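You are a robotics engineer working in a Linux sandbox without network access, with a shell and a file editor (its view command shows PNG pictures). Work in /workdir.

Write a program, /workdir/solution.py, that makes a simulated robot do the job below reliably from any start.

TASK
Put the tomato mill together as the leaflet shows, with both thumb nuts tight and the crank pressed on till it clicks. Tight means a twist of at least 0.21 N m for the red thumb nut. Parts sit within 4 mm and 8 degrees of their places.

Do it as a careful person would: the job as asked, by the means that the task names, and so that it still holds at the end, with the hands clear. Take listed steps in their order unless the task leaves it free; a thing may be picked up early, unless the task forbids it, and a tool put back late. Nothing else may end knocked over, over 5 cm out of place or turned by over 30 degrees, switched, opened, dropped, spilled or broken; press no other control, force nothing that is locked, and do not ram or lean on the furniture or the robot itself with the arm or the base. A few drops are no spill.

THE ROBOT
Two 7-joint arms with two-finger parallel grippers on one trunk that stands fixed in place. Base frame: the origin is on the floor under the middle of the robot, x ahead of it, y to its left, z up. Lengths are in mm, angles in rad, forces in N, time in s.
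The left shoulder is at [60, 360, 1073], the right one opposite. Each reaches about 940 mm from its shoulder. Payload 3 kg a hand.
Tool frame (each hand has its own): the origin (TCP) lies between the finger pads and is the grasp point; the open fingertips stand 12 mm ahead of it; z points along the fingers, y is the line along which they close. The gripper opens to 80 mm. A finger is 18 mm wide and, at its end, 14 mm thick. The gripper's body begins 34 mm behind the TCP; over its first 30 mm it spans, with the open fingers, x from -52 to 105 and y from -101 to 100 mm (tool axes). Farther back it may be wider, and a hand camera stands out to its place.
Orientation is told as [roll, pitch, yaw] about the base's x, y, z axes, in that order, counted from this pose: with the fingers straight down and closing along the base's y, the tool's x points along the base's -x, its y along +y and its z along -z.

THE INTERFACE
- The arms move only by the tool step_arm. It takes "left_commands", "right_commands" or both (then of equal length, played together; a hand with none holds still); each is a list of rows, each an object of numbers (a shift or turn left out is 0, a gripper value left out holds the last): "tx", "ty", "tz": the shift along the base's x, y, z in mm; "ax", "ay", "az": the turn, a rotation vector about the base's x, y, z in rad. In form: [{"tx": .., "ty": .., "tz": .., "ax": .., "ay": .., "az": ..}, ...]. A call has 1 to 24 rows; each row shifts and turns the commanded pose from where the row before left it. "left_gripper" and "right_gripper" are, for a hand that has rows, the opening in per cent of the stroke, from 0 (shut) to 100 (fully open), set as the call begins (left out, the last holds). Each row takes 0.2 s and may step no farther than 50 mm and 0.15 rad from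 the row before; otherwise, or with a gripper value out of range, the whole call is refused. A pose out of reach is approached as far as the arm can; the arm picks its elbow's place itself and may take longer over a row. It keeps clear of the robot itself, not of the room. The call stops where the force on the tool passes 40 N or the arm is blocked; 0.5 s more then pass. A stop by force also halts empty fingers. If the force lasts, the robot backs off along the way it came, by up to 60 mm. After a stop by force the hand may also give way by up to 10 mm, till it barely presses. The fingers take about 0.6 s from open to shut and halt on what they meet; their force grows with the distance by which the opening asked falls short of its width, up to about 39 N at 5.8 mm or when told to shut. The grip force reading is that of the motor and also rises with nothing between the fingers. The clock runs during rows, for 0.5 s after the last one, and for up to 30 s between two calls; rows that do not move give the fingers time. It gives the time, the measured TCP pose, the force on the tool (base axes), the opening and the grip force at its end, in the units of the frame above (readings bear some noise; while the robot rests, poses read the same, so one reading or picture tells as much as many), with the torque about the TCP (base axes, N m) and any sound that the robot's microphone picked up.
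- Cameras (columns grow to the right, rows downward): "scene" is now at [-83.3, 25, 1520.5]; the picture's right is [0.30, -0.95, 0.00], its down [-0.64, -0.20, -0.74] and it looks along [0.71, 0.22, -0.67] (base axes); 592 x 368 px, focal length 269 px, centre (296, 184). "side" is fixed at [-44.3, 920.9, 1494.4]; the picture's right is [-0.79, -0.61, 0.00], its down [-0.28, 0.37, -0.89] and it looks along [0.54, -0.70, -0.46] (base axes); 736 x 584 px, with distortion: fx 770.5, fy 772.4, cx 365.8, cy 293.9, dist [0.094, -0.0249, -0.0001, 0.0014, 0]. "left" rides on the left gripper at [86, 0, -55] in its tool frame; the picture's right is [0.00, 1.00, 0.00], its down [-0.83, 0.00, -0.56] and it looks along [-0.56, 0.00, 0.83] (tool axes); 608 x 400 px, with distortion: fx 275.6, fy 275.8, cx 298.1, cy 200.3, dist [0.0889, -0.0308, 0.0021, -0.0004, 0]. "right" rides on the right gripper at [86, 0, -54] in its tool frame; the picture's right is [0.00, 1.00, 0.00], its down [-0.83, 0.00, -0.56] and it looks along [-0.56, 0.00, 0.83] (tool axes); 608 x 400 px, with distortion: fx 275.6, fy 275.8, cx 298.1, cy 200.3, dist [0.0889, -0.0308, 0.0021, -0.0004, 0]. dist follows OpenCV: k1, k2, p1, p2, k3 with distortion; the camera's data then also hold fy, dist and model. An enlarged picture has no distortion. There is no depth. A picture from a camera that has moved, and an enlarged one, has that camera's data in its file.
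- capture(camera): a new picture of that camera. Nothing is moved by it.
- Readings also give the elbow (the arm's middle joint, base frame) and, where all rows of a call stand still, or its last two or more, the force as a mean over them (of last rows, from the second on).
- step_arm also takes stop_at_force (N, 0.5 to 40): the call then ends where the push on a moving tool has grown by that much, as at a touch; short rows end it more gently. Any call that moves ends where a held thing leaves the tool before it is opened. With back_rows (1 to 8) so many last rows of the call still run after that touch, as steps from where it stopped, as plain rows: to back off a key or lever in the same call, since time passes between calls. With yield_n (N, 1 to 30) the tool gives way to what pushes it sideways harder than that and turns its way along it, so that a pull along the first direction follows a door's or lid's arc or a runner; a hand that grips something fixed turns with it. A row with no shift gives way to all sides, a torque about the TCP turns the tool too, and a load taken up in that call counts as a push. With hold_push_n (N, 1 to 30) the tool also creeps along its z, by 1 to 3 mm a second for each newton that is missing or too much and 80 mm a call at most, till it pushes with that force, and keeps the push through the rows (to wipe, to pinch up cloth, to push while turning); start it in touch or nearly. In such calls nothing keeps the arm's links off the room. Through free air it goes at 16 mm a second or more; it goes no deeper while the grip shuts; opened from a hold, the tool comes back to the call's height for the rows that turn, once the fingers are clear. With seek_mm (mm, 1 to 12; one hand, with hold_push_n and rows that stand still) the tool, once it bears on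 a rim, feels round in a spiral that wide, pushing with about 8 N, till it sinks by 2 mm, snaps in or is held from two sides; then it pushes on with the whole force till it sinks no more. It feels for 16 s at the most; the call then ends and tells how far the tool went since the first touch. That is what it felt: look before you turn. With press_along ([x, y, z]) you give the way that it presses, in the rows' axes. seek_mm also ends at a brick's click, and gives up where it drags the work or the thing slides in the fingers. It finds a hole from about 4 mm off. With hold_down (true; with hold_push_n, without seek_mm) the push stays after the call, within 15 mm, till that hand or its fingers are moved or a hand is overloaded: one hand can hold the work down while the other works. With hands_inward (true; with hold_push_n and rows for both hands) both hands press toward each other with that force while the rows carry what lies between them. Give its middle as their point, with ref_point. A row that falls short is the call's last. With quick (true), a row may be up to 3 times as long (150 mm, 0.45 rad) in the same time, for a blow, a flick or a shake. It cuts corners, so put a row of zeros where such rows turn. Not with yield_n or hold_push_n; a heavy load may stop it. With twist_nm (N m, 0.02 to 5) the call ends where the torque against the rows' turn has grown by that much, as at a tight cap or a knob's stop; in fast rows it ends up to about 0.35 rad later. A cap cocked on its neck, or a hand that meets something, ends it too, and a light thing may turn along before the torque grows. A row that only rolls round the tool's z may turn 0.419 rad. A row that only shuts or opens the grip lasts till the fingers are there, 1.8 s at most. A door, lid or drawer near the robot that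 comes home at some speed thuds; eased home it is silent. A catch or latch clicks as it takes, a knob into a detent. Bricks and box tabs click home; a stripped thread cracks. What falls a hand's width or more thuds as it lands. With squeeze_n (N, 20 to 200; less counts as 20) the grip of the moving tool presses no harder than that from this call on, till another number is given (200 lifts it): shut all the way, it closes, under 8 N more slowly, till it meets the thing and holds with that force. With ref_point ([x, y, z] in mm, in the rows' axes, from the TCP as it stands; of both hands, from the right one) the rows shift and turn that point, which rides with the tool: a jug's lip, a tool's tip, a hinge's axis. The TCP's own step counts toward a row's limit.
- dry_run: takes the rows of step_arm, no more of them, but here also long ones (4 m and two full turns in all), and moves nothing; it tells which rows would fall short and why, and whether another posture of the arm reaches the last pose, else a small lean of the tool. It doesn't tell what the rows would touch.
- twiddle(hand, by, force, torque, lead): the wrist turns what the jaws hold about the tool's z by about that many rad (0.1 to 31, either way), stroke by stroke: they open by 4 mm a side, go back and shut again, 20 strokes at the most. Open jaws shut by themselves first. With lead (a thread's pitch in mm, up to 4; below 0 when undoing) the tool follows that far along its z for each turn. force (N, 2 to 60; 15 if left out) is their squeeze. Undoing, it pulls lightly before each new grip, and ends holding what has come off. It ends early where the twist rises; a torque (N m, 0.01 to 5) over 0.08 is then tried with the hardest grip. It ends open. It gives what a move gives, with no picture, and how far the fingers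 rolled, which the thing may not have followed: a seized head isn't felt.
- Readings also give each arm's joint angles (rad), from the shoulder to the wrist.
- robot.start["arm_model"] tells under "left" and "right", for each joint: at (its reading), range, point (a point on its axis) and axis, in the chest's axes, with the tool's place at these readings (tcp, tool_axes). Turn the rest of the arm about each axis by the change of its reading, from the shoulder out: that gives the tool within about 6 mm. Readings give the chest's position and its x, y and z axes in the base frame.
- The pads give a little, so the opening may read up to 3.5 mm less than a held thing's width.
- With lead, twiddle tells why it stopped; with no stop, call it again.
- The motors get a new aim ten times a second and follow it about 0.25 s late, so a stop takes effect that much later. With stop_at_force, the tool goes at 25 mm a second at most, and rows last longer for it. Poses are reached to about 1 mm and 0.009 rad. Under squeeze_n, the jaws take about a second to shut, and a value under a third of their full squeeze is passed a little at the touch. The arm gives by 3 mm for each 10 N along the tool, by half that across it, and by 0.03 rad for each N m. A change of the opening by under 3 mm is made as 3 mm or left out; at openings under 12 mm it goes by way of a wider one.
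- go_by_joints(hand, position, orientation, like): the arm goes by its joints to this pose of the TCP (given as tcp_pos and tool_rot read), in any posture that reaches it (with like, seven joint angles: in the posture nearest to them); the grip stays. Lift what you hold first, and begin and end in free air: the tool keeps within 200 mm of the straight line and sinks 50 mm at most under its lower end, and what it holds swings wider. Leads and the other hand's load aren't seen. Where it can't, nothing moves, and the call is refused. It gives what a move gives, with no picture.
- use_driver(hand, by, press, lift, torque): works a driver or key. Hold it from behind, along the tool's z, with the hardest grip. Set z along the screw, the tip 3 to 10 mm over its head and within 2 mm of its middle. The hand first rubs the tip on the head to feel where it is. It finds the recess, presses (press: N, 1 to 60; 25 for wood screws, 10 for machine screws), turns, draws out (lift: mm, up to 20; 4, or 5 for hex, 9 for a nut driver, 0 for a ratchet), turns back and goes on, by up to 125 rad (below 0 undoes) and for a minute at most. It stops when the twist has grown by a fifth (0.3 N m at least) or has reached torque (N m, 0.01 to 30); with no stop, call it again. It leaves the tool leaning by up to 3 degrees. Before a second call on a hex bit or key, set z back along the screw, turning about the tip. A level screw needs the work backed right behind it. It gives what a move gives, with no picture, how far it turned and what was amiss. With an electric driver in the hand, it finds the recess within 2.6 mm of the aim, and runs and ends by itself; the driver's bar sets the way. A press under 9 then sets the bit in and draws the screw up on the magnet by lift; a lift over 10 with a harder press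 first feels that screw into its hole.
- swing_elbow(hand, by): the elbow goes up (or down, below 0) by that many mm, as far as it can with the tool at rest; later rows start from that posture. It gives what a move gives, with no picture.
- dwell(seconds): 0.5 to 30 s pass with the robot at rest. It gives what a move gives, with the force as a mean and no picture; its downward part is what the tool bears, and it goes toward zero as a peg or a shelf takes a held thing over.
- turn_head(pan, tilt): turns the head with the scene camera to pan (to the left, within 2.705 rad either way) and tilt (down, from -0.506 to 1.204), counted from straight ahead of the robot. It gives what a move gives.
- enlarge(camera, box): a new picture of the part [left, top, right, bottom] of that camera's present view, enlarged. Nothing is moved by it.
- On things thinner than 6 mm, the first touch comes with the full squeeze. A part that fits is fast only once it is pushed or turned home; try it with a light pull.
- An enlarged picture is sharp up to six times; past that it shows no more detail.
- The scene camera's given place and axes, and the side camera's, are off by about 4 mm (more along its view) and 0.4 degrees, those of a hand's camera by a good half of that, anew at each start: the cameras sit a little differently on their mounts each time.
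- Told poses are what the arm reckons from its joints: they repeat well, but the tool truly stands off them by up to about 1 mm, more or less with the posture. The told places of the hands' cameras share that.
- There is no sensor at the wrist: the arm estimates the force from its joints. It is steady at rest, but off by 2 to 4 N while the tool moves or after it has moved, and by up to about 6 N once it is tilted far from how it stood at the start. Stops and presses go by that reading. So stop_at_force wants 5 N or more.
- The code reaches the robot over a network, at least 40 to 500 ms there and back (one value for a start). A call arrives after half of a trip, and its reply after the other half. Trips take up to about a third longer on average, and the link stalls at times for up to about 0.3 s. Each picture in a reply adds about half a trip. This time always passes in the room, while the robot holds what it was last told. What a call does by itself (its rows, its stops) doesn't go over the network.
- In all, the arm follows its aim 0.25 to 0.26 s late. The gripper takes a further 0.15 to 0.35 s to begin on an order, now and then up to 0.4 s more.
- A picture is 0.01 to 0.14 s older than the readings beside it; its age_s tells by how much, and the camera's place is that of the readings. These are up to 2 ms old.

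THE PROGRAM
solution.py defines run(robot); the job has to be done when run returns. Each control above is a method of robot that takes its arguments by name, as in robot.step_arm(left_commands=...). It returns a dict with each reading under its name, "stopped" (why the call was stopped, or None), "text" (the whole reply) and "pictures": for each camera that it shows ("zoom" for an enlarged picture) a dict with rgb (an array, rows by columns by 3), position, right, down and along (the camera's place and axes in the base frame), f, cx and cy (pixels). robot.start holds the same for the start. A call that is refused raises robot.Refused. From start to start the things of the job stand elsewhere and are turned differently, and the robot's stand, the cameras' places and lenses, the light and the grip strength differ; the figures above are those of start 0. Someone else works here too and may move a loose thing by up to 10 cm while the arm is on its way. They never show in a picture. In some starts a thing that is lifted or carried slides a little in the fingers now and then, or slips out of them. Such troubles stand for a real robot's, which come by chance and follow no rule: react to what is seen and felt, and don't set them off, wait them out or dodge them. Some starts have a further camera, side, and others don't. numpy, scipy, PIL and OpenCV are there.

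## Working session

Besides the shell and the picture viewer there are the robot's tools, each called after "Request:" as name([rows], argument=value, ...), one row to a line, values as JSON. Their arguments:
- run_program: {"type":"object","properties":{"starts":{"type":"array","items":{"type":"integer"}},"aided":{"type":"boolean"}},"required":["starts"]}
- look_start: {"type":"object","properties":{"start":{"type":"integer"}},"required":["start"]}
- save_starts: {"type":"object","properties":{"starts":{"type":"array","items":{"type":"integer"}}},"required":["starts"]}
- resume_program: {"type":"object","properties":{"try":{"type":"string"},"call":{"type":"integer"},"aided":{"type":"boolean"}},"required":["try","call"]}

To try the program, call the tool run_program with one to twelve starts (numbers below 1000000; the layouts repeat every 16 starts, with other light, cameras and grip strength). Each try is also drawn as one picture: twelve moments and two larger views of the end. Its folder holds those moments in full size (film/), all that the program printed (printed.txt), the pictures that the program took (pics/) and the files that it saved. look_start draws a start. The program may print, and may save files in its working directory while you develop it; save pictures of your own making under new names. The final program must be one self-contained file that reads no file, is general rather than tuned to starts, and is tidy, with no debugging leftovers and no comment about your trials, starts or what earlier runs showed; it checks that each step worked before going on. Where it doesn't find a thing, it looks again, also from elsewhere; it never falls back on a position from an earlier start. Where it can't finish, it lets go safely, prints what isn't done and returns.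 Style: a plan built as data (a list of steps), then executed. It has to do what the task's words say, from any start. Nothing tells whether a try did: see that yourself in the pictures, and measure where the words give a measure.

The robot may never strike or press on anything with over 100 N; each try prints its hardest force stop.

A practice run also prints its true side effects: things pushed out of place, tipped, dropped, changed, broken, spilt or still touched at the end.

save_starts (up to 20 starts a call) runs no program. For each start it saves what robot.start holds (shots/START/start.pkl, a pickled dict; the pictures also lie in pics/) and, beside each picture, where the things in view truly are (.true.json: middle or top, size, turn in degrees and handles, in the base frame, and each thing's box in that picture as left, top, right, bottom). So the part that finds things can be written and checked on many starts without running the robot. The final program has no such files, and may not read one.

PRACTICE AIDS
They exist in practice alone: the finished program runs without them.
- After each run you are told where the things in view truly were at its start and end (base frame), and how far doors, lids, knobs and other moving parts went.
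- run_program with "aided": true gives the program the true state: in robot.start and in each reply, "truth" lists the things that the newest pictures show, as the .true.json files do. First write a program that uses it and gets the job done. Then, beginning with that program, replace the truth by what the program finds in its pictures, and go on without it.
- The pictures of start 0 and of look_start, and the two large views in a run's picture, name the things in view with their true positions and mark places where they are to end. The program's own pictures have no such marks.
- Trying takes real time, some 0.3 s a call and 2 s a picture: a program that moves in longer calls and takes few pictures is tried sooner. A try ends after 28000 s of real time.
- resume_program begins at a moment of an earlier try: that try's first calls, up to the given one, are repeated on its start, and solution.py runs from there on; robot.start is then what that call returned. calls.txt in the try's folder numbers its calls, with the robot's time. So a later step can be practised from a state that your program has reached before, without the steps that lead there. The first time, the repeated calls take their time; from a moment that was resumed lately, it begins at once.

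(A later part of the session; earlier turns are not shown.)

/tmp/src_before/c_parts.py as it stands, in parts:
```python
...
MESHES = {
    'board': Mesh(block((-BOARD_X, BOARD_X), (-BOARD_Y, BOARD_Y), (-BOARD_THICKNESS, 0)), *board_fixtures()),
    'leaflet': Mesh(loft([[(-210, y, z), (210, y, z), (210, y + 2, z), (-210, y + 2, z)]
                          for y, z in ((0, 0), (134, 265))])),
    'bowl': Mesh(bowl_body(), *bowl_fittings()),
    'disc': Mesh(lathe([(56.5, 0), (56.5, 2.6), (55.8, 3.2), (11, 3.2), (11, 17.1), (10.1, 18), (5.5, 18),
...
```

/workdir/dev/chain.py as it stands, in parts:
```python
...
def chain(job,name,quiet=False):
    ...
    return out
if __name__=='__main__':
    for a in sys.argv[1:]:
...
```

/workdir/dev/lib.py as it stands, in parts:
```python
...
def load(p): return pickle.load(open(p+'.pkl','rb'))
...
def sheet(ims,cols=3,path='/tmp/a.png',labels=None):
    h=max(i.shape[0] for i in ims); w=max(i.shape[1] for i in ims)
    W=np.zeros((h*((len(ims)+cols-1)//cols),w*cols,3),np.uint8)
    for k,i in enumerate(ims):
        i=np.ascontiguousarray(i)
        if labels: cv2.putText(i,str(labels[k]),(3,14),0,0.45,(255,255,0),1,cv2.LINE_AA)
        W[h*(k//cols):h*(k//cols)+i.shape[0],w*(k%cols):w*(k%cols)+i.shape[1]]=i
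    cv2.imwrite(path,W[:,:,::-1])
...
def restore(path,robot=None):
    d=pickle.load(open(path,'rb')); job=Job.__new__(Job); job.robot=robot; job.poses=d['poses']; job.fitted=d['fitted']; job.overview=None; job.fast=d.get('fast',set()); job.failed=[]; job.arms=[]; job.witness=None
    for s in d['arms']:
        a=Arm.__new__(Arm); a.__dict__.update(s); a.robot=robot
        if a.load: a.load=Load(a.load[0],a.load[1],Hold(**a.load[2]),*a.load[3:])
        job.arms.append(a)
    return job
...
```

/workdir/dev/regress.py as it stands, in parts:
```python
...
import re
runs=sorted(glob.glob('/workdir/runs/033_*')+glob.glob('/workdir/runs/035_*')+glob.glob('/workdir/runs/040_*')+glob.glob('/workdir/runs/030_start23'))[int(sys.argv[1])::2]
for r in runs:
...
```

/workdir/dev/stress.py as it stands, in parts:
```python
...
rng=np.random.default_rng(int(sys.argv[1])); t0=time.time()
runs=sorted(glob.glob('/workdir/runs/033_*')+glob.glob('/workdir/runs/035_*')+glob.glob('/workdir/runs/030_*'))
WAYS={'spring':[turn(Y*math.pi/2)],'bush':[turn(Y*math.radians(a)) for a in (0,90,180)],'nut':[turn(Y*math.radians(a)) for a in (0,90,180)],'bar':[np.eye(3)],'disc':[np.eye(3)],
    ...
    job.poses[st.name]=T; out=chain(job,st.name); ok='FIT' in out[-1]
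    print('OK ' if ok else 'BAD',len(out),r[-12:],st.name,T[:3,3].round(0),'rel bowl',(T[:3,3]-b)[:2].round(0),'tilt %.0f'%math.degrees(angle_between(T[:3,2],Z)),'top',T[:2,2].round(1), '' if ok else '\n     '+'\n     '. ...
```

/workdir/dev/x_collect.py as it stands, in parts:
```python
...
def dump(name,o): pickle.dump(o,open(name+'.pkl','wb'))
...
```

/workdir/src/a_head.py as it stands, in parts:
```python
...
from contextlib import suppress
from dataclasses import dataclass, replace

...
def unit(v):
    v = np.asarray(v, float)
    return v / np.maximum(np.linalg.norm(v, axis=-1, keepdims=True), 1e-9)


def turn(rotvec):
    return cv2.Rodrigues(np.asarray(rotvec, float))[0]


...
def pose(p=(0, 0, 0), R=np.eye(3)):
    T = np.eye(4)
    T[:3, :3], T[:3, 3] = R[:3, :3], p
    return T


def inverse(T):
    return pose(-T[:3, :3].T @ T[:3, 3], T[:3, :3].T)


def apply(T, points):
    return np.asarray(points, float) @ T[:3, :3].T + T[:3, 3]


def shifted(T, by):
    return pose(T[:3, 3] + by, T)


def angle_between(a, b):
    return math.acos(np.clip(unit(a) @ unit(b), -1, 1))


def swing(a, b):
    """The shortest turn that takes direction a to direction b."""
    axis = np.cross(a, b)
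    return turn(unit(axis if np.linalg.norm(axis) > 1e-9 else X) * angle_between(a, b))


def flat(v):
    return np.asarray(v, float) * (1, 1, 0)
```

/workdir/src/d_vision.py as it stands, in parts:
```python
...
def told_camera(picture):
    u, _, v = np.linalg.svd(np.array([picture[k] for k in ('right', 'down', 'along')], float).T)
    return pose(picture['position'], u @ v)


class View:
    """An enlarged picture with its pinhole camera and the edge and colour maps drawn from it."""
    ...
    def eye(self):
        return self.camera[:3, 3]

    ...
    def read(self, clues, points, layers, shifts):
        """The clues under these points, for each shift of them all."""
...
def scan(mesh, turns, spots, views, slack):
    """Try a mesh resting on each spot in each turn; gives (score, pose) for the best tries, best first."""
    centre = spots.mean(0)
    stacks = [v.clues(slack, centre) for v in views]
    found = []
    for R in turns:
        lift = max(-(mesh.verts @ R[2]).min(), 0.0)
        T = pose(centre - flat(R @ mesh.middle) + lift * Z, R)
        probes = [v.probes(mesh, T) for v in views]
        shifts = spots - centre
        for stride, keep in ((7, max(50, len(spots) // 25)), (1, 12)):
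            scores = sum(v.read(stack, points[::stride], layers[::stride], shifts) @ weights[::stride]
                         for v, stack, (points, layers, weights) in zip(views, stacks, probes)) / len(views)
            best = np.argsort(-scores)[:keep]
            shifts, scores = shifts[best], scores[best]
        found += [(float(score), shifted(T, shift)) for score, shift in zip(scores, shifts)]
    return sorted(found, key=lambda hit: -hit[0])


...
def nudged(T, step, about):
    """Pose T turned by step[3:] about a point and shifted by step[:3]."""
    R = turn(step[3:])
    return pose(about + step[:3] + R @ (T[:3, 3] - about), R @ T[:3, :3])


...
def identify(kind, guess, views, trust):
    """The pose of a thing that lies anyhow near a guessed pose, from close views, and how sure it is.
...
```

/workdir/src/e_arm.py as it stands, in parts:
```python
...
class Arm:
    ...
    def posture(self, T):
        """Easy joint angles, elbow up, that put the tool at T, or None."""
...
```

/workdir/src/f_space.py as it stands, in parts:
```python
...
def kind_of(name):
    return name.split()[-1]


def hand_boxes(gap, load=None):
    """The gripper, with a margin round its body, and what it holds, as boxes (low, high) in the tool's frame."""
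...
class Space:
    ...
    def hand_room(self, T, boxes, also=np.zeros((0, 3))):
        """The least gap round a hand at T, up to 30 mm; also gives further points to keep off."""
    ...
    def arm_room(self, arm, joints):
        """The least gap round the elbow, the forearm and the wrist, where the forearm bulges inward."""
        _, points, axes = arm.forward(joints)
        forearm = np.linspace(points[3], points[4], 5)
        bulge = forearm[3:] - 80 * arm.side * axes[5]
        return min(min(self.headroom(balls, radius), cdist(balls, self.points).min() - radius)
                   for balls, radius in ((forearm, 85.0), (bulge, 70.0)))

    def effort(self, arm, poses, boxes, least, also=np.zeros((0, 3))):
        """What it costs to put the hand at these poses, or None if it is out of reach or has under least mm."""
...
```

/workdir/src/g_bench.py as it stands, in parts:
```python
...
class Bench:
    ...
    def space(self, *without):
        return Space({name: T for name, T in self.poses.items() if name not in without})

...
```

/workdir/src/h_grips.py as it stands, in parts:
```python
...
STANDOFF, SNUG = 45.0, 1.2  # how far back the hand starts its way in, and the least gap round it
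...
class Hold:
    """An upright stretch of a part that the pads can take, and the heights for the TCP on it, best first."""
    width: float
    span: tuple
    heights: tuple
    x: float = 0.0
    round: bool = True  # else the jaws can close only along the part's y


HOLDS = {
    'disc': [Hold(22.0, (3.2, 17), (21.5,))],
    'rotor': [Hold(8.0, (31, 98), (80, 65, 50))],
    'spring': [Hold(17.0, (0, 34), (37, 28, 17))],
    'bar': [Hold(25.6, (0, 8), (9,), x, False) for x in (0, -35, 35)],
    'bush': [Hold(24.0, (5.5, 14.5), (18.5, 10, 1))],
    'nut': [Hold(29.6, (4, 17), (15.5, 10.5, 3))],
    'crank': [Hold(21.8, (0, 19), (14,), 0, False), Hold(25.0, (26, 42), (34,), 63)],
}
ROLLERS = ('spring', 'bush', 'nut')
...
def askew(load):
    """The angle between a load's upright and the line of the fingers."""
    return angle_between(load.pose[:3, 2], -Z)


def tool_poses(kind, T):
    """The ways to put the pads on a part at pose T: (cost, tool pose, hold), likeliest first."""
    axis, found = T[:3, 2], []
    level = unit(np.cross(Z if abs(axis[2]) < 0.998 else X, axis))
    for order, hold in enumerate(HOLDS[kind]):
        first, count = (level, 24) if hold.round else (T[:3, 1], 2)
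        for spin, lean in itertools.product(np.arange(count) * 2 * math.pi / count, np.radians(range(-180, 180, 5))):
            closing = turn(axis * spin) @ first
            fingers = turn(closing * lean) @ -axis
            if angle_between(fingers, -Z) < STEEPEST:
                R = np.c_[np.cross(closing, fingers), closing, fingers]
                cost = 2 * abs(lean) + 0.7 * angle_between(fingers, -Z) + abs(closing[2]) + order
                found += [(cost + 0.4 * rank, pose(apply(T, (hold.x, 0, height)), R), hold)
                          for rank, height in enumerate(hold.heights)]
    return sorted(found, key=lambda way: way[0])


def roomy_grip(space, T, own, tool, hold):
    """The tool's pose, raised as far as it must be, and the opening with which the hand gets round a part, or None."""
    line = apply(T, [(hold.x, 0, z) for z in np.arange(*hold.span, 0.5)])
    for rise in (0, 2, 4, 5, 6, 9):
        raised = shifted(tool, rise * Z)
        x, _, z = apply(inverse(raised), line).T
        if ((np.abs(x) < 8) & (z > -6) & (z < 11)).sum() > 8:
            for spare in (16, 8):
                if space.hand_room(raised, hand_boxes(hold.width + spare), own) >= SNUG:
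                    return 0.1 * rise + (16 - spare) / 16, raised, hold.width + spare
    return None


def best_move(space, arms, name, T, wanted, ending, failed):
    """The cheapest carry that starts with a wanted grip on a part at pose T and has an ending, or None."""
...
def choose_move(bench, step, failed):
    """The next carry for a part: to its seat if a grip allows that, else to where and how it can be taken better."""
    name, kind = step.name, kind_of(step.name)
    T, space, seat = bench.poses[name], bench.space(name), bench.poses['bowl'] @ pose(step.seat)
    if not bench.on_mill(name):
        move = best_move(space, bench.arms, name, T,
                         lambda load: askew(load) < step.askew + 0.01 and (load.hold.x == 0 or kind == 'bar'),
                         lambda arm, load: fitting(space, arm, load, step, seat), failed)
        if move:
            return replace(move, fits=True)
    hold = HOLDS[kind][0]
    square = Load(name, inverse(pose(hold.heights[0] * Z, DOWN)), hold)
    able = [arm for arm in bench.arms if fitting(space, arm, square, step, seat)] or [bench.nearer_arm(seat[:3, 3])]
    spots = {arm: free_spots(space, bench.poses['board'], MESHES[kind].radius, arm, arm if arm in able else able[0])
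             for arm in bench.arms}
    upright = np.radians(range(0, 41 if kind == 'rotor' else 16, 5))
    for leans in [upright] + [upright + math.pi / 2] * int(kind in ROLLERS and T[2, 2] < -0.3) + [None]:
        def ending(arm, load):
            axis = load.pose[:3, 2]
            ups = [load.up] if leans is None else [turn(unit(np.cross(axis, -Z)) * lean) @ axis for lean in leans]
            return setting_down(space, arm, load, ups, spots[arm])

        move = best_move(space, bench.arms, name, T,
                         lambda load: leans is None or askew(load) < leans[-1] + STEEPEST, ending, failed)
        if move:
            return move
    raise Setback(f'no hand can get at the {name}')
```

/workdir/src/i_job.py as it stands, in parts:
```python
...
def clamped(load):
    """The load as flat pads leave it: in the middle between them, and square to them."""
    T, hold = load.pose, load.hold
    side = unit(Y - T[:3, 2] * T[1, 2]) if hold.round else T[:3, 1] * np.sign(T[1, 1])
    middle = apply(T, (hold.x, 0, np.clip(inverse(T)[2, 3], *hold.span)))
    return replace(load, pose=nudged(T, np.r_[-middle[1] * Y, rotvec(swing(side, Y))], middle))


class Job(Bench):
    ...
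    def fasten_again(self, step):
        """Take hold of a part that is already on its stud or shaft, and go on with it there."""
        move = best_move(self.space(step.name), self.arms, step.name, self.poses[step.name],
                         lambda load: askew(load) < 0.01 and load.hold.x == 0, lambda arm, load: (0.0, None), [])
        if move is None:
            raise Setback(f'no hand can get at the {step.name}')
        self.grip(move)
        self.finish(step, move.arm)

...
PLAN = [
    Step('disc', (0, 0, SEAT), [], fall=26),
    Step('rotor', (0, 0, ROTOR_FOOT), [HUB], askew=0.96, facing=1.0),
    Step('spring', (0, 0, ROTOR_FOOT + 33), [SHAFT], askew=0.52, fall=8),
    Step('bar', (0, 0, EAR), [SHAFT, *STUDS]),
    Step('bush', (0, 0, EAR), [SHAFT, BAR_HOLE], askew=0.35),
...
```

```bash
cd /workdir && ls runs/041_start335/pics | sort -n | grep png | tail -14; cat > /tmp/m.py <<'E'
import sys; sys.path.insert(0,'/workdir/dev')
from lib import *
fs=sorted(glob.glob('/workdir/runs/041_start335/pics/*_zoom.png'),key=lambda f:int(f.split('/')[-1].split('_')[0]))[-6:]
sheet([cv2.resize(cv2.imread(f)[::-1,::-1,::-1],(456,300)) for f in fs],labels=[f.split('/')[-1] for f in fs])
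vs=[]
for f in fs[-4:-2]:
    d=json.load(open(f[:-3]+'json')); d['rgb']=cv2.imread(f)[:,:,::-1]; print(d['position'],d['along'])
    v=View(d,np.eye(4),told_camera(d),[]); vs.append(v)
T,s=identify('crank',pose((520,-215,765),turn(Z*1.3)@turn(X*1.43)),vs,0.0); print(T,s)
pickle.dump(T,open('/tmp/crank335.pkl','wb'))
E
timeout 300 python3 -u /tmp/m.py
```

```text
1169_zoom.png
1173_zoom.png
1177_zoom.png
1180_zoom.png
1184_zoom.png
1187_zoom.png
1191_zoom.png
1194_zoom.png
1198_zoom.png
1201_zoom.png
1205_zoom.png
1208_zoom.png
1212_zoom.png
1215_zoom.png
[430.6, -225.0, 970.1] [0.5266, 0.1941, -0.8277]
[573.8, -286.0, 969.8] [-0.2082, 0.5226, -0.8268]
[[   0.25   -0.16   -0.96  546.41]
 [   0.97    0.02    0.25 -223.94]
 [  -0.02   -0.99    0.16  766.12]
 [   0.      0.      0.      1.  ]] 0.7324810126599791
```

View /tmp/a.png

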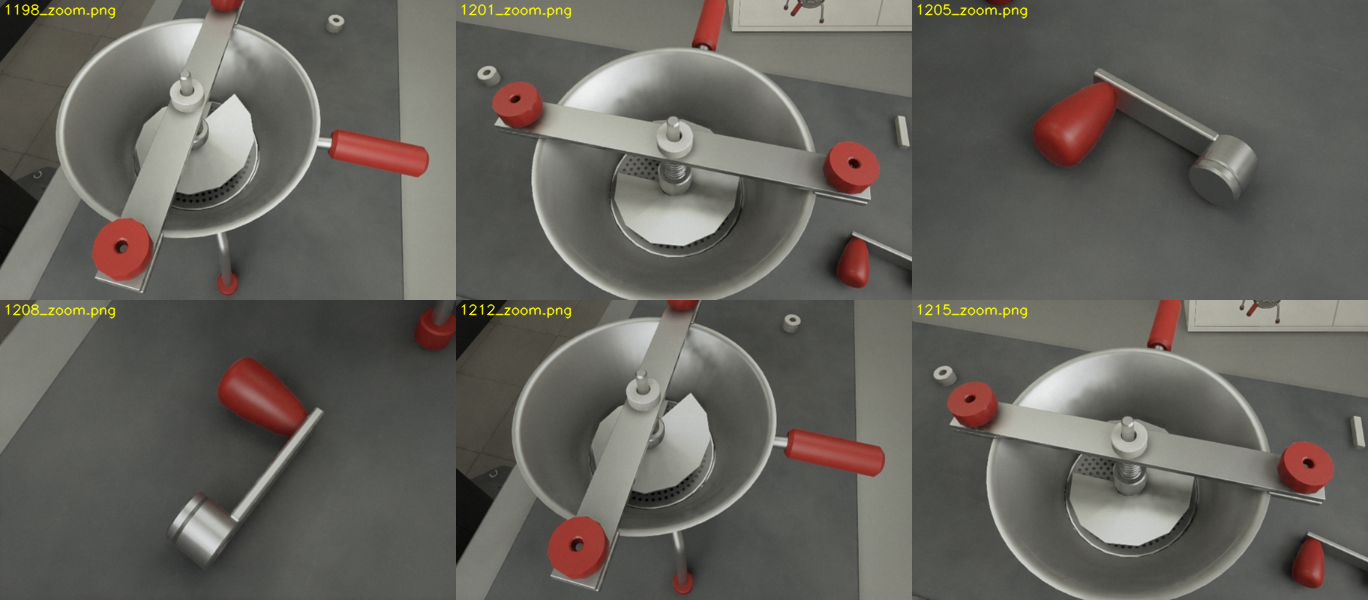

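```bash
cd /workdir && for f in $(grep -l "slipped out" runs/0[2-4]*/log.txt); do echo "== $f"; grep -E "MOVE|SETBACK|  id " $f | awk '/MOVE/{m=$0} /slipped/{print "  " m; print "  " $0; w=1; next} w&&/ id /&&!/bowl/&&$3>0.45{print "  " $0; w=0}' | cut -c1-170; done
```

```text
== runs/024_start2/log.txt
  [313] MOVE bush left c0.1 ask 0 [722. 349. 774.] lean 0 yaw 30 -> FIT [630. -20. 907.] lean 0 yaw -87 0.3s
  [338] SETBACK Setback('the bush has slipped out')
  [372]   id 0.86 bush [721.4 240.4 755.4] tilt 0.0 yaw -0.2
== runs/025_start0/log.txt
  [406] MOVE bush left c0.0 ask 0 [585. 234. 773.] lean 0 yaw 30 -> FIT [722.  -2. 907.] lean 0 yaw -93 0.6s
  [435] SETBACK Setback('the bush has slipped out')
  [469]   id 0.84 bush [676.1 120.1 753.8] tilt 0.0 yaw 0.4
== runs/026_start9/log.txt
  [590] MOVE crank right c4.2 ask 35 [ 556. -222.  770.] lean 47u yaw -126 -> relay t0 [ 500. -308.  790.] lean 35d yaw 150 1.1s
  [604] SETBACK Setback('the crank has slipped out')
  [638]   id 0.79 crank [ 580.  -224.   764.5] tilt 82.6 yaw -166.8
== runs/030_start18/log.txt
  [121] MOVE disc left c1.6 ask 0 [475. 353. 775.] lean 0 yaw -0 -> FIT [630. -20. 859.] lean 0 yaw -41 0.8s
  [139] SETBACK Setback('the disc has slipped out')
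  [173]   id 0.79 disc [475.9 352.4 753.6] tilt 0.0 yaw 92.2
  [262] MOVE spring left c1.5 ask 25 [642. 130. 791.] lean 25d yaw -105 -> FIT [630. -21. 891.] lean 25d yaw 17 9.5s
  [286] SETBACK Setback('the spring has slipped out')
  [322]   id 0.79 spring [644.2 137.9 754.4] tilt 0.0 yaw 3.5
  [367] MOVE bar right c0.0 ask 0 [ 695. -320.  771.] lean 0 yaw 90 -> FIT [630. -21. 897.] lean 0 yaw 90 0.0s
  [396] SETBACK Setback('the bar has slipped out')
  [429]   id 0.85 bar [ 692.6 -320.7  761.5] tilt 0.0 yaw 90.3
== runs/030_start21/log.txt
  [670] MOVE crank right c0.1 ask 0 [ 582. -311.  767.] lean 0 yaw 148 -> FIT [574. -77. 915.] lean 5d yaw -3 0.6s
  [696] SETBACK Setback('the crank has slipped out')
  [729]   id 0.77 crank [ 564.7 -200.4  764.5] tilt 81.5 yaw -70.6
== runs/033_start30/log.txt
  [654] MOVE crank right c4.3 ask 35 [ 701. -319.  769.] lean 48u yaw -64 -> relay t0 [ 542. -325.  788.] lean 35d yaw 90 1.6s
  [668] SETBACK Setback('the crank has slipped out')
  [725]   id 0.71 crank [ 652.2 -315.4  754.6] tilt 0.0 yaw -169.7
  [725] MOVE crank right c0.0 ask 0 [ 652. -315.  769.] lean 0 yaw 10 -> FIT [664. -73. 920.] lean 0 yaw 91 0.2s
  [757] SETBACK Setback('the crank has slipped out')
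  [813]   id 0.72 crank [ 699.1 -188.5  754.7] tilt 0.0 yaw -136.3
  [840] MOVE crank right c0.0 ask 0 [ 574. -292.  769.] lean 0 yaw 88 -> FIT [664. -73. 920.] lean 0 yaw 91 0.3s
  [868] SETBACK Setback('the crank has slipped out')
  [925]   id 0.69 crank [ 617.3 -226.5  754.7] tilt 0.0 yaw -99.3
== runs/035_start102/log.txt
  [313] MOVE spring left c0.4 ask 5 [696. 235. 791.] lean 5d yaw -45 -> FIT [580. -20. 894.] lean 5d yaw -141 1.0s
  [343] SETBACK Setback('the spring has slipped out')
  [400]   id 0.61 spring [738.2 237.4 747.7] tilt 89.4 yaw 6.6
== runs/035_start103/log.txt
  [444] MOVE bar right c0.0 ask 0 [ 584. -291.  771.] lean 0 yaw 89 -> FIT [522.  10. 898.] lean 0 yaw 89 0.1s
  [483] SETBACK Setback('the bar has slipped out')
  [541]   id 0.85 bar [ 584.  -290.4  762.4] tilt 0.0 yaw 89.4
  [698] MOVE first nut right c1.8 ask 10 [ 498. -154.  770.] lean 10d yaw 75 -> relay t0 [ 387. -175.  769.] lean 10d yaw 180 6.5s
  [712] SETBACK Setback('the first nut has slipped out')
  [770]   id 0.83 nut [ 459.  -160.4  754.1] tilt 0.0 yaw -156.0
```

```bash
cd /workdir && (timeout 500 python3 -u dev/stress.py 1 420 > /tmp/s1.txt 2>&1 &  timeout 500 python3 -u dev/stress.py 2 420 7 > /tmp/s2.txt 2>&1; wait); for f in /tmp/s1.txt /tmp/s2.txt; do echo $f $(grep -c ^OK $f) $(grep -c ^BAD $f); grep -A1 ^BAD $f | grep -v '^--' | cut -c1-150; done
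```

```text
/tmp/s1.txt 116 11
BAD 1 /033_start28 bush [576.  54. 769.] rel bowl [46. 23.] tilt 180 top [-0.  0.] 
     no hand can get at the bush
BAD 1 /033_start25 disc [527. 168. 754.] rel bowl [  4. 149.] tilt 0 top [0. 0.] 
     no hand can get at the disc
BAD 1 /033_start31 bush [496. 119. 766.] rel bowl [-55. 110.] tilt 90 top [ 0.4 -0.9] 
     no hand can get at the bush
BAD 1 /030_start21 bar [ 784. -109.  753.] rel bowl [198. -23.] tilt 0 top [0. 0.] 
     no hand can get at the bar
BAD 1 /030_start17 spring [754.  21. 762.] rel bowl [73. 44.] tilt 90 top [-0.5 -0.9] 
     no hand can get at the spring
BAD 1 /033_start29 second nut [591. -28. 754.] rel bowl [ 12. -11.] tilt 0 top [0. 0.] 
     no hand can get at the second nut
BAD 1 /030_start18 spring [690.  90. 762.] rel bowl [ 61. 112.] tilt 90 top [ 0.3 -0.9] 
     no hand can get at the spring
BAD 1 035_start103 first nut [ 522. -112.  770.] rel bowl [  -1. -122.] tilt 180 top [ 0. -0.] 
     no hand can get at the first nut
BAD 1 035_start108 bush [670. 163. 753.] rel bowl [140. 133.] tilt 90 top [ 0.5 -0.8] 
     no hand can get at the bush
BAD 1 035_start105 disc [550. 183. 754.] rel bowl [ 27. 165.] tilt 0 top [0. 0.] 
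     no hand can get at the disc
BAD 1 /033_start30 spring [680.  79. 762.] rel bowl [ 14. 152.] tilt 90 top [-1.   0.2] 
     no hand can get at the spring
/tmp/s2.txt 165 17
BAD 1 /030_start23 crank [ 530. -213.  764.] rel bowl [   9. -223.] tilt 82 top [0.9 0.3] 
     no hand can get at the crank
BAD 1 /033_start31 crank [ 478. -154.  786.] rel bowl [ -72. -162.] tilt 100 top [-0.4  0.9] 
     no hand can get at the crank
BAD 1 /033_start31 crank [ 453. -149.  786.] rel bowl [ -97. -157.] tilt 100 top [ 1.  -0.1] 
     no hand can get at the crank
BAD 1 /030_start16 crank [ 735. -174.  763.] rel bowl [  20. -168.] tilt 82 top [-1.  -0.1] 
     no hand can get at the crank
BAD 1 /033_start25 crank [ 594. -155.  765.] rel bowl [  73. -171.] tilt 82 top [-0.9 -0.3] 
     no hand can get at the crank
BAD 1 /033_start31 crank [579.  -8. 765.] rel bowl [ 29. -17.] tilt 82 top [-0.8  0.5] 
     no hand can get at the crank
BAD 1 /033_start24 crank [552. -77. 785.] rel bowl [ -18. -117.] tilt 100 top [-1.   0.2] 
     no hand can get at the crank
BAD 1 /030_start20 crank [ 617. -174.  785.] rel bowl [-111. -205.] tilt 100 top [ 0.9 -0.4] 
     no hand can get at the crank
BAD 1 /033_start24 crank [ 476. -139.  785.] rel bowl [ -95. -179.] tilt 100 top [-0.8  0.6] 
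     no hand can get at the crank
BAD 1 035_start100 crank [ 706. -104.  785.] rel bowl [ -23. -135.] tilt 100 top [0.8 0.6] 
     no hand can get at the crank
BAD 1 /030_start18 crank [ 448. -155.  786.] rel bowl [-200. -119.] tilt 100 top [-0.  1.] 
     no hand can get at the crank
BAD 1 /030_start21 crank [ 652. -113.  763.] rel bowl [ 67. -28.] tilt 82 top [-1.  -0.2] 
     no hand can get at the crank
BAD 1 /033_start31 crank [565. -78. 786.] rel bowl [ 15. -87.] tilt 100 top [0.2 1. ] 
     no hand can get at the crank
BAD 1 /033_start30 crank [ 680. -226.  785.] rel bowl [  16. -153.] tilt 100 top [-0.6  0.8] 
     no hand can get at the crank
BAD 1 035_start105 crank [ 487. -110.  765.] rel bowl [ -35. -127.] tilt 82 top [0. 1.] 
     no hand can get at the crank
BAD 1 /030_start17 crank [ 665. -187.  764.] rel bowl [ -28. -172.] tilt 82 top [-0.8  0.6] 
     no hand can get at the crank
BAD 1 035_start101 crank [ 545. -104.  765.] rel bowl [-41. -19.] tilt 82 top [-0.2 -1. ] 
     no hand can get at the crank
```

```bash
cd /workdir && cp -r src /tmp/src_v1 && cat > dev/cases.py <<'E'
"""make: fixed set of dropped poses near the mill; run: plan each, print failures"""
import sys; sys.path.insert(0,'/workdir/dev')
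from chain import *
WAYS={'spring':[turn(Y*math.pi/2)]*2+[np.eye(3)],'bush':[turn(Y*math.radians(a)) for a in (0,90,180)],'nut':[turn(Y*math.radians(a)) for a in (0,90,180)],'bar':[np.eye(3)],'disc':[np.eye(3)],
 'crank':[turn(Y*d)@turn(X*r) for r,d in ((0,0),(-1.43,0),(1.43,0),(0,0),(-1.43,0),(1.43,0),(-1.75,.2),(1.75,.2))],'rotor':[turn(Y*math.radians(a)) for a in (20,40,70,125)]}
def make(n):
    rng=np.random.default_rng(5); out=[]
    runs=sorted(glob.glob('/workdir/runs/033_*')+glob.glob('/workdir/runs/035_*')+glob.glob('/workdir/runs/030_*')+glob.glob('/workdir/runs/040_*'))
    while len(out)<n:
        r=runs[rng.integers(len(runs))]; st=PLAN[min(7,rng.integers(10))]; kind=kind_of(st.name)
        cps=sorted((int(f.split('/')[-1].split('_')[1]),f) for f in glob.glob(r+'/cp_*_'+st.name.replace(' ','_')+'.pkl'))
        if not cps: continue
        job=restore(cps[0][1])
        if st.name not in job.poses: continue
        m=MESHES[kind]; p0=job.poses[st.name][:3,3]; b=job.poses['bowl'][:3,3]
        p=b+turn(Z*rng.normal()*0.35)@unit(flat(p0-b))*rng.uniform(105,220)
        R=turn(Z*rng.uniform(0,6.28))@WAYS[kind][rng.integers(len(WAYS[kind]))]
        T=pose(p-R@m.middle,R); loc=apply(inverse(job.poses['board']),apply(T,m.verts))
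        on=(np.abs(loc[:,0])<440)&(np.abs(loc[:,1])<160)
        if on.any() and not on.all() or loc[:,1].min()<-195: continue
        T=shifted(T,Z*(-loc[:,2].min()-14*(not on.any())))
        if cdist(apply(T,m.cloud)[::5],job.space(st.name).things).min()<3: continue
        out.append((cps[0][1],st.name,T))
    pickle.dump(out,open('/workdir/data/cases.pkl','wb'))
def case(k):
    cp,name,T=pickle.load(open('/workdir/data/cases.pkl','rb'))[k]; job=restore(cp); job.poses[name]=T; return job,name
if __name__=='__main__':
    if sys.argv[1]=='make': make(int(sys.argv[2]))
    else:
        for k in eval(sys.argv[1]):
            job,name=case(k); T=job.poses[name]; b=job.poses['bowl'][:3,3]; t=time.process_time(); out=chain(job,name); ok='FIT' in out[-1]
            c=apply(T,MESHES[kind_of(name)].middle)-b
            print('OK ' if ok else 'BAD',k,len(out),name,'r %.0f'%np.hypot(*c[:2]),c[:2].round(0),'tilt %.0f'%math.degrees(angle_between(T[:3,2],Z)),'top',T[:2,2].round(1),'%.0fs'%(time.process_time()-t),'|',out[0] if len(sys.argv)>2 or not ok else '')
E
python3 dev/cases.py make 240 && (timeout 560 python3 -u dev/cases.py "range(0,240,2)" > /tmp/b0.txt 2>&1 & timeout 560 python3 -u dev/cases.py "range(1,240,2)" > /tmp/b1.txt 2>&1; wait); cat /tmp/b0.txt /tmp/b1.txt > /tmp/base.txt; grep -c ^OK /tmp/base.txt; grep ^BAD /tmp/base.txt | sort -k4,4 | cut -c1-110
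```

```text
160
BAD 32 1 bar r 134 [ -15. -133.] tilt 0 top [0. 0.] 1s | no hand can get at the bar
BAD 73 1 bar r 122 [ 75. -96.] tilt 0 top [0. 0.] 1s | no hand can get at the bar
BAD 103 1 bush r 130 [ 66. 112.] tilt 90 top [ 1.  -0.1] 2s | no hand can get at the bush
BAD 118 1 bush r 117 [63. 99.] tilt 90 top [1.  0.1] 2s | no hand can get at the bush
BAD 124 1 bush r 107 [57. 90.] tilt 90 top [-0.5 -0.9] 2s | no hand can get at the bush
BAD 171 1 bush r 112 [ 16. 111.] tilt 90 top [0. 1.] 2s | no hand can get at the bush
BAD 194 1 bush r 203 [148. 139.] tilt 0 top [0. 0.] 3s | no hand can get at the bush
BAD 34 1 bush r 161 [ 39. 156.] tilt 90 top [ 0.9 -0.5] 1s | no hand can get at the bush
BAD 44 1 bush r 208 [154. 139.] tilt 0 top [0. 0.] 4s | no hand can get at the bush
BAD 59 1 bush r 185 [  2. 185.] tilt 90 top [-1.  -0.1] 1s | no hand can get at the bush
BAD 90 1 bush r 105 [53. 91.] tilt 180 top [0. 0.] 4s | no hand can get at the bush
BAD 0 1 crank r 164 [-123. -109.] tilt 100 top [1.  0.2] 2s | no hand can get at the crank
BAD 105 1 crank r 140 [ -38. -134.] tilt 82 top [ 0.7 -0.7] 2s | no hand can get at the crank
BAD 107 1 crank r 161 [ -13. -160.] tilt 100 top [-1.   0.2] 1s | no hand can get at the crank
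BAD 113 1 crank r 135 [ -35. -131.] tilt 100 top [-1.  -0.1] 1s | no hand can get at the crank
BAD 132 1 crank r 179 [ -17. -178.] tilt 100 top [-0.9  0.4] 1s | no hand can get at the crank
BAD 139 1 crank r 185 [ -99. -156.] tilt 82 top [-0.7  0.7] 2s | no hand can get at the crank
BAD 156 1 crank r 149 [ -47. -142.] tilt 100 top [-0.9  0.5] 1s | no hand can get at the crank
BAD 166 1 crank r 134 [ -21. -133.] tilt 100 top [-0.7  0.7] 2s | no hand can get at the crank
BAD 170 1 crank r 116 [  -8. -115.] tilt 100 top [-0.8 -0.5] 1s | no hand can get at the crank
BAD 176 1 crank r 123 [  29. -120.] tilt 82 top [-0.7 -0.7] 2s | no hand can get at the crank
BAD 178 1 crank r 136 [ -12. -136.] tilt 82 top [ 1.  -0.2] 2s | no hand can get at the crank
BAD 236 1 crank r 212 [ -85. -194.] tilt 100 top [-0.9  0.5] 1s | no hand can get at the crank
BAD 4 1 crank r 107 [-41. -99.] tilt 100 top [ 1.  -0.2] 1s | no hand can get at the crank
BAD 45 1 crank r 152 [ -79. -129.] tilt 82 top [ 1.  -0.1] 2s | no hand can get at the crank
BAD 68 1 crank r 157 [ -46. -150.] tilt 82 top [-0.9  0.5] 2s | no hand can get at the crank
BAD 133 1 disc r 106 [-103.   26.] tilt 0 top [0. 0.] 5s | no hand can get at the disc
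BAD 153 1 disc r 169 [ -5. 169.] tilt 0 top [0. 0.] 5s | no hand can get at the disc
BAD 18 1 disc r 127 [-15. 127.] tilt 0 top [0. 0.] 6s | no hand can get at the disc
BAD 112 1 first nut r 110 [ -17. -109.] tilt 90 top [1.  0.2] 4s | no hand can get at the first nut
BAD 154 1 first nut r 106 [ -29. -102.] tilt 0 top [0. 0.] 28s | no hand can get at the first nut
BAD 169 1 first nut r 119 [   5. -119.] tilt 180 top [0. 0.] 12s | no hand can get at the first nut
BAD 222 1 first nut r 118 [ -34. -113.] tilt 90 top [-0.8 -0.6] 3s | no hand can get at the first nut
BAD 60 1 first nut r 114 [-76. -84.] tilt 90 top [0.2 1. ] 4s | no hand can get at the first nut
BAD 75 1 first nut r 124 [  11. -124.] tilt 0 top [0. 0.] 22s | no hand can get at the first nut
BAD 127 1 rotor r 124 [-108.   61.] tilt 125 top [ 0.7 -0.5] 9s | no hand can get at the rotor
BAD 143 1 rotor r 116 [85. 79.] tilt 125 top [ 0.8 -0.1] 8s | no hand can get at the rotor
BAD 24 1 rotor r 148 [-124.   82.] tilt 125 top [-0.2 -0.8] 9s | no hand can get at the rotor
BAD 97 1 rotor r 203 [202.  14.] tilt 70 top [0.9 0.2] 13s | no hand can get at the rotor
BAD 160 1 second nut r 111 [   5. -111.] tilt 0 top [0. 0.] 29s | no hand can get at the second nut
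BAD 2 1 second nut r 169 [-159.  -57.] tilt 90 top [-0.1  1. ] 3s | no hand can get at the second nut
BAD 21 1 second nut r 109 [   9. -109.] tilt 0 top [0. 0.] 30s | no hand can get at the second nut
BAD 64 1 second nut r 120 [  -8. -119.] tilt 180 top [0. 0.] 12s | no hand can get at the second nut
BAD 89 1 second nut r 107 [   6. -107.] tilt 90 top [-1.   0.1] 4s | no hand can get at the second nut
BAD 1 1 spring r 110 [72. 83.] tilt 90 top [1.  0.3] 2s | no hand can get at the spring
BAD 119 1 spring r 117 [ -4. 117.] tilt 0 top [0. 0.] 53s | no hand can get at the spring
BAD 161 1 spring r 111 [97. 56.] tilt 0 top [0. 0.] 65s | no hand can get at the spring
BAD 204 1 spring r 126 [-28. 123.] tilt 90 top [-0.9  0.3] 2s | no hand can get at the spring
BAD 31 1 spring r 107 [ 10. 106.] tilt 90 top [0. 1.] 1s | no hand can get at the spring
BAD 6 1 spring r 107 [80. 71.] tilt 90 top [ 0.9 -0.4] 2s | no hand can get at the spring
```

```bash
cd /workdir && python3 - <<'E'
import re
p='src/h_grips.py'; s=open(p).read()
s=s.replace('''    """An upright stretch of a part that the pads can take, and the heights for the TCP on it, best first."""
    width: float
    span: tuple
    heights: tuple
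    x: float = 0.0
    round: bool = True  # else the jaws can close only along the part's y

''','''    """A stretch of a part that the pads can take, and the heights for the TCP on it, best first."""
    width: float
    span: tuple
    heights: tuple
    frame: np.ndarray = field(default_factory=pose)  # in the part's frame; the stretch lies along its z
    round: bool = True  # else the jaws can close only along its y


def by_its_ends(length, radius, x=0.0):
    """The hold on the two end faces of a round part that lies on its side."""
    return Hold(length, (-radius, radius), (0,), pose((x, 0, length / 2), swing(Y, Z)), False)

''')
s=s.replace('''    'spring': [Hold(17.0, (0, 34), (37, 28, 17))],
    'bar': [Hold(25.6, (0, 8), (9,), x, False) for x in (0, -35, 35)],
    'bush': [Hold(24.0, (5.5, 14.5), (18.5, 10, 1))],
    'nut': [Hold(29.6, (4, 17), (15.5, 10.5, 3))],
    'crank': [Hold(21.8, (0, 19), (14,), 0, False), Hold(25.0, (26, 42), (34,), 63)],
''','''    'spring': [Hold(17.0, (0, 34), (37, 28, 17)), by_its_ends(34.0, 8)],
    'bar': [Hold(25.6, (0, 8), (9,), pose(x * X), False) for x in (0, -35, 35)],
    'bush': [Hold(24.0, (5.5, 14.5), (18.5, 10, 1)), by_its_ends(15.0, 6)],
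    'nut': [Hold(29.6, (4, 17), (15.5, 10.5, 3)), by_its_ends(17.0, 7)],
    'crank': [Hold(21.8, (0, 19), (14,), round=False), Hold(25.0, (26, 42), (34,), pose(63 * X)),
              Hold(21.8, (5, 19), (16,)), by_its_ends(20.0, 10), by_its_ends(45.0, 7, 63)],
''')
s=s.replace('''    axis, found = T[:3, 2], []
    level = unit(np.cross(Z if abs(axis[2]) < 0.998 else X, axis))
    for order, hold in enumerate(HOLDS[kind]):
        first, count = (level, 24) if hold.round else (T[:3, 1], 2)
''','''    found = []
    for order, hold in enumerate(HOLDS[kind]):
        frame = T @ hold.frame
        axis = frame[:3, 2]
        level = unit(np.cross(Z if abs(axis[2]) < 0.998 else X, axis))
        first, count = (level, 24) if hold.round else (frame[:3, 1], 2)
''')
s=s.replace('''                cost = 2 * abs(lean) + 0.7 * angle_between(fingers, -Z) + abs(closing[2]) + order
                found += [(cost + 0.4 * rank, pose(apply(T, (hold.x, 0, height)), R), hold)''','''                cost = 2 * angle_between(fingers, -T[:3, 2]) + 0.7 * angle_between(fingers, -Z) + abs(closing[2])
                found += [(cost + order + 0.4 * rank, pose(apply(frame, height * Z), R), hold)''')
s=s.replace('''    line = apply(T, [(hold.x, 0, z) for z in np.arange(*hold.span, 0.5)])''','''    line = apply(T @ hold.frame, np.outer(np.arange(*hold.span, 0.5), Z))''')
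s=s.replace('''(load.hold.x == 0 or kind == 'bar')''','''(load.hold is hold or kind == 'bar')''')
s=s.replace('''    hold = HOLDS[kind][0]
    square''','''    square''')
s=s.replace('''    name, kind = step.name, kind_of(step.name)
    T, space, seat = bench''','''    name, kind = step.name, kind_of(step.name)
    hold = HOLDS[kind][0]
    T, space, seat = bench''')
open(p,'w').write(s)
p='src/i_job.py'; s=open(p).read()
s=s.replace('''    T, hold = load.pose, load.hold
    side = unit(Y - T[:3, 2] * T[1, 2]) if hold.round else T[:3, 1] * np.sign(T[1, 1])
    middle = apply(T, (hold.x, 0, np.clip(inverse(T)[2, 3], *hold.span)))
    return replace(load, pose=nudged(T, np.r_''','''    T, hold = load.pose @ load.hold.frame, load.hold
    side = unit(Y - T[:3, 2] * T[1, 2]) if hold.round else T[:3, 1] * np.sign(T[1, 1])
    middle = apply(T, Z * np.clip(inverse(T)[2, 3], *hold.span))
    return replace(load, pose=nudged(load.pose, np.r_''')
s=s.replace('''        move = best_move(self.space(step.name), self.arms, step.name, self.poses[step.name],
                         lambda load: askew(load) < 0.01 and load.hold.x == 0, lambda arm, load: (0.0, None), [])''','''        hold = HOLDS[kind_of(step.name)][0]
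        move = best_move(self.space(step.name), self.arms, step.name, self.poses[step.name],
                         lambda load: askew(load) < 0.01 and load.hold is hold, lambda arm, load: (0.0, None), [])''')
open(p,'w').write(s)
p='src/a_head.py'; s=open(p).read(); s=s.replace('dataclass, replace','dataclass, field, replace'); open(p,'w').write(s)
E
grep -n "hold\.x" src/*.py dev/*.py
cat > dev/why.py <<'E'
import sys; sys.path.insert(0,'/workdir/dev')
from cases import *
from collections import Counter
for k in eval(sys.argv[1]):
    job,name=case(k); T=job.poses[name]; kind=kind_of(name); sp=job.space(name); own=apply(T,MESHES[kind].cloud); c=Counter(); bowl=job.space(*[n for n in job.poses if n not in('board','bowl')])
    for cost,first,hold in tool_poses(kind,T):
        h=[i for i,x in enumerate(HOLDS[kind]) if x is hold][0]
        g=roomy_grip(sp,T,own,first,hold)
        if not g:
            c[h,'room' if not roomy_grip(bowl,T,own,first,hold) else 'room(others)']+=1; continue
        _,tool,op=g; way=[tool@pose(-b*Z) for b in (0,12,25,STANDOFF)]
        for a in job.arms:
            q=a.posture(tool)
            if q is None: c[h,a.name,'reach']+=1
            elif min(sp.hand_room(w,hand_boxes(op),own) for w in way)<SNUG: c[h,a.name,'way']+=1
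            elif sp.arm_room(a,q)<0: c[h,a.name,'arm']+=1
            elif sp.effort(a,way,hand_boxes(op),SNUG,own) is None: c[h,a.name,'effort']+=1
            else: c[h,a.name,'GOOD']+=1
    print(k,name,T[:3,3].round(0),'bowl',job.poses['bowl'][:2,3].round(0),dict(c))
E
B=$(grep ^BAD /tmp/base.txt | awk '{print $2}' | sort -n | tr '\n' ','); echo "[$B]" > /tmp/bad.lst
(timeout 560 python3 -u dev/cases.py "[$B][0::2]" v > /tmp/c0.txt 2>&1 & timeout 560 python3 -u dev/cases.py "[$B][1::2]" v > /tmp/c1.txt 2>&1; wait); cat /tmp/c0.txt /tmp/c1.txt | sort -k1,1 -k4,4 | cut -c1-200
```

```text
BAD 32 1 bar r 134 [ -15. -133.] tilt 0 top [0. 0.] 1s | no hand can get at the bar
BAD 73 1 bar r 122 [ 75. -96.] tilt 0 top [0. 0.] 1s | no hand can get at the bar
BAD 118 1 bush r 117 [63. 99.] tilt 90 top [1.  0.1] 3s | no hand can get at the bush
BAD 124 1 bush r 107 [57. 90.] tilt 90 top [-0.5 -0.9] 3s | no hand can get at the bush
BAD 171 1 bush r 112 [ 16. 111.] tilt 90 top [0. 1.] 3s | no hand can get at the bush
BAD 194 1 bush r 203 [148. 139.] tilt 0 top [0. 0.] 4s | no hand can get at the bush
BAD 44 1 bush r 208 [154. 139.] tilt 0 top [0. 0.] 4s | no hand can get at the bush
BAD 90 1 bush r 105 [53. 91.] tilt 180 top [0. 0.] 7s | no hand can get at the bush
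BAD 133 1 disc r 106 [-103.   26.] tilt 0 top [0. 0.] 7s | no hand can get at the disc
BAD 153 1 disc r 169 [ -5. 169.] tilt 0 top [0. 0.] 6s | no hand can get at the disc
BAD 18 1 disc r 127 [-15. 127.] tilt 0 top [0. 0.] 6s | no hand can get at the disc
BAD 112 1 first nut r 110 [ -17. -109.] tilt 90 top [1.  0.2] 6s | no hand can get at the first nut
BAD 154 1 first nut r 106 [ -29. -102.] tilt 0 top [0. 0.] 38s | no hand can get at the first nut
BAD 169 1 first nut r 119 [   5. -119.] tilt 180 top [0. 0.] 16s | no hand can get at the first nut
BAD 222 1 first nut r 118 [ -34. -113.] tilt 90 top [-0.8 -0.6] 7s | no hand can get at the first nut
BAD 60 1 first nut r 114 [-76. -84.] tilt 90 top [0.2 1. ] 5s | no hand can get at the first nut
BAD 75 1 first nut r 124 [  11. -124.] tilt 0 top [0. 0.] 30s | no hand can get at the first nut
BAD 127 1 rotor r 124 [-108.   61.] tilt 125 top [ 0.7 -0.5] 11s | no hand can get at the rotor
BAD 143 1 rotor r 116 [85. 79.] tilt 125 top [ 0.8 -0.1] 10s | no hand can get at the rotor
BAD 24 1 rotor r 148 [-124.   82.] tilt 125 top [-0.2 -0.8] 8s | no hand can get at the rotor
BAD 97 1 rotor r 203 [202.  14.] tilt 70 top [0.9 0.2] 15s | no hand can get at the rotor
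BAD 160 1 second nut r 111 [   5. -111.] tilt 0 top [0. 0.] 34s | no hand can get at the second nut
BAD 21 1 second nut r 109 [   9. -109.] tilt 0 top [0. 0.] 29s | no hand can get at the second nut
BAD 64 1 second nut r 120 [  -8. -119.] tilt 180 top [0. 0.] 11s | no hand can get at the second nut
BAD 89 1 second nut r 107 [   6. -107.] tilt 90 top [-1.   0.1] 5s | no hand can get at the second nut
BAD 1 1 spring r 110 [72. 83.] tilt 90 top [1.  0.3] 2s | no hand can get at the spring
BAD 119 1 spring r 117 [ -4. 117.] tilt 0 top [0. 0.] 84s | no hand can get at the spring
BAD 161 1 spring r 111 [97. 56.] tilt 0 top [0. 0.] 69s | no hand can get at the spring
BAD 204 1 spring r 126 [-28. 123.] tilt 90 top [-0.9  0.3] 2s | no hand can get at the spring
BAD 31 1 spring r 107 [ 10. 106.] tilt 90 top [0. 1.] 2s | no hand can get at the spring
BAD 6 1 spring r 107 [80. 71.] tilt 90 top [ 0.9 -0.4] 2s | no hand can get at the spring
OK  103 3 bush r 130 [ 66. 112.] tilt 90 top [ 1.  -0.1] 4s | left c6.4 ask 90 [695.  92. 775.] lean 30d yaw -94 -> relay t90 [495. 215. 775.] lean 30d yaw -90 2.6s
OK  34 3 bush r 161 [ 39. 156.] tilt 90 top [ 0.9 -0.5] 4s | left c6.3 ask 90 [626.  71. 774.] lean 30d yaw -118 -> relay t90 [570. 241. 774.] lean 30d yaw -120 1.9s
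OK  59 3 bush r 185 [  2. 185.] tilt 90 top [-1.  -0.1] 4s | left c5.5 ask 90 [732. 215. 767.] lean 0 yaw -82 -> relay t90 [596. 266. 768.] lean 0 yaw -30 2.7s
OK  0 3 crank r 164 [-123. -109.] tilt 100 top [1.  0.2] 6s | right c6.5 ask 90 [ 407. -113.  784.] lean 18u yaw 11 -> relay t100 [ 461. -284.  784.] lean 18u yaw 91 4.9s
OK  105 3 crank r 140 [ -38. -134.] tilt 82 top [ 0.7 -0.7] 8s | right c8.5 ask 90 [ 460. -116.  774.] lean 13d yaw 49 -> relay t82 [ 434. -313.  775.] lean 13d yaw 121 5.4s
OK  107 3 crank r 161 [ -13. -160.] tilt 100 top [-1.   0.2] 9s | right c7.6 ask 90 [ 583. -151.  784.] lean 33d yaw 85 -> relay t100 [ 459. -243.  785.] lean 33d yaw 153 7.6s
OK  113 3 crank r 135 [ -35. -131.] tilt 100 top [-1.  -0.1] 11s | right c9.5 ask 90 [ 490. -150.  777.] lean 15d yaw 98 -> relay t100 [ 444. -282.  778.] lean 15d yaw 151 9.1s
OK  132 2 crank r 179 [ -17. -178.] tilt 100 top [-0.9  0.4] 2s | right c10.0 ask 50 [ 494. -242.  788.] lean 52u yaw 144 -> relay t15 [ 437. -306.  784.] lean 35d yaw 180 1.2s
OK  139 3 crank r 185 [ -99. -156.] tilt 82 top [-0.7  0.7] 9s | right c6.3 ask 85 [ 462. -203.  769.] lean 3u yaw -46 -> relay t82 [ 511. -280.  770.] lean 3u yaw 60 5.9s
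OK  156 3 crank r 149 [ -47. -142.] tilt 100 top [-0.9  0.5] 11s | right c8.1 ask 90 [ 539. -149.  784.] lean 28d yaw 66 -> relay t100 [ 448. -252.  785.] lean 28d yaw 153 9.1s
OK  166 3 crank r 134 [ -21. -133.] tilt 100 top [-0.7  0.7] 10s | right c7.4 ask 90 [ 656. -177.  783.] lean 13d yaw 45 -> relay t100 [ 607. -320.  784.] lean 13d yaw 121 7.9s
OK  170 3 crank r 116 [  -8. -115.] tilt 100 top [-0.8 -0.5] 12s | left c11.2 ask 90 [ 539. -107.  778.] lean 28d yaw 128 -> relay t100 [414. 287. 778.] lean 28d yaw -57 9.8s
OK  176 3 crank r 123 [  29. -120.] tilt 82 top [-0.7 -0.7] 9s | right c7.8 ask 90 [ 639. -154.  775.] lean 13d yaw 134 -> relay t82 [ 515. -273.  776.] lean 13d yaw 149 5.6s
OK  178 3 crank r 136 [ -12. -136.] tilt 82 top [ 1.  -0.2] 8s | right c8.6 ask 90 [ 490. -154.  774.] lean 13d yaw 77 -> relay t82 [ 423. -302.  775.] lean 13d yaw 121 5.2s
OK  236 2 crank r 212 [ -85. -194.] tilt 100 top [-0.9  0.5] 2s | right c9.6 ask 50 [ 434. -191.  788.] lean 52u yaw 136 -> relay t15 [ 451. -307.  784.] lean 35d yaw 180 1.3s
OK  4 3 crank r 107 [-41. -99.] tilt 100 top [ 1.  -0.2] 11s | right c10.1 ask 90 [ 538. -213.  778.] lean 24d yaw 73 -> relay t100 [ 622. -362.  779.] lean 24d yaw 118 9.0s
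OK  45 3 crank r 152 [ -79. -129.] tilt 82 top [ 1.  -0.1] 8s | right c9.1 ask 90 [ 567. -196.  777.] lean 13d yaw 88 -> relay t82 [ 545. -326.  777.] lean 13d yaw 121 5.4s
OK  68 3 crank r 157 [ -46. -150.] tilt 82 top [-0.9  0.5] 8s | right c7.8 ask 90 [ 526. -202.  775.] lean 13d yaw 60 -> relay t82 [ 514. -274.  775.] lean 13d yaw 149 5.2s
OK  2 3 second nut r 169 [-159.  -57.] tilt 90 top [-0.1  1. ] 5s | left c5.9 ask 90 [372. -24. 771.] lean 25u yaw -172 -> relay t90 [427. 262. 772.] lean 25u yaw -30 3.4s
```

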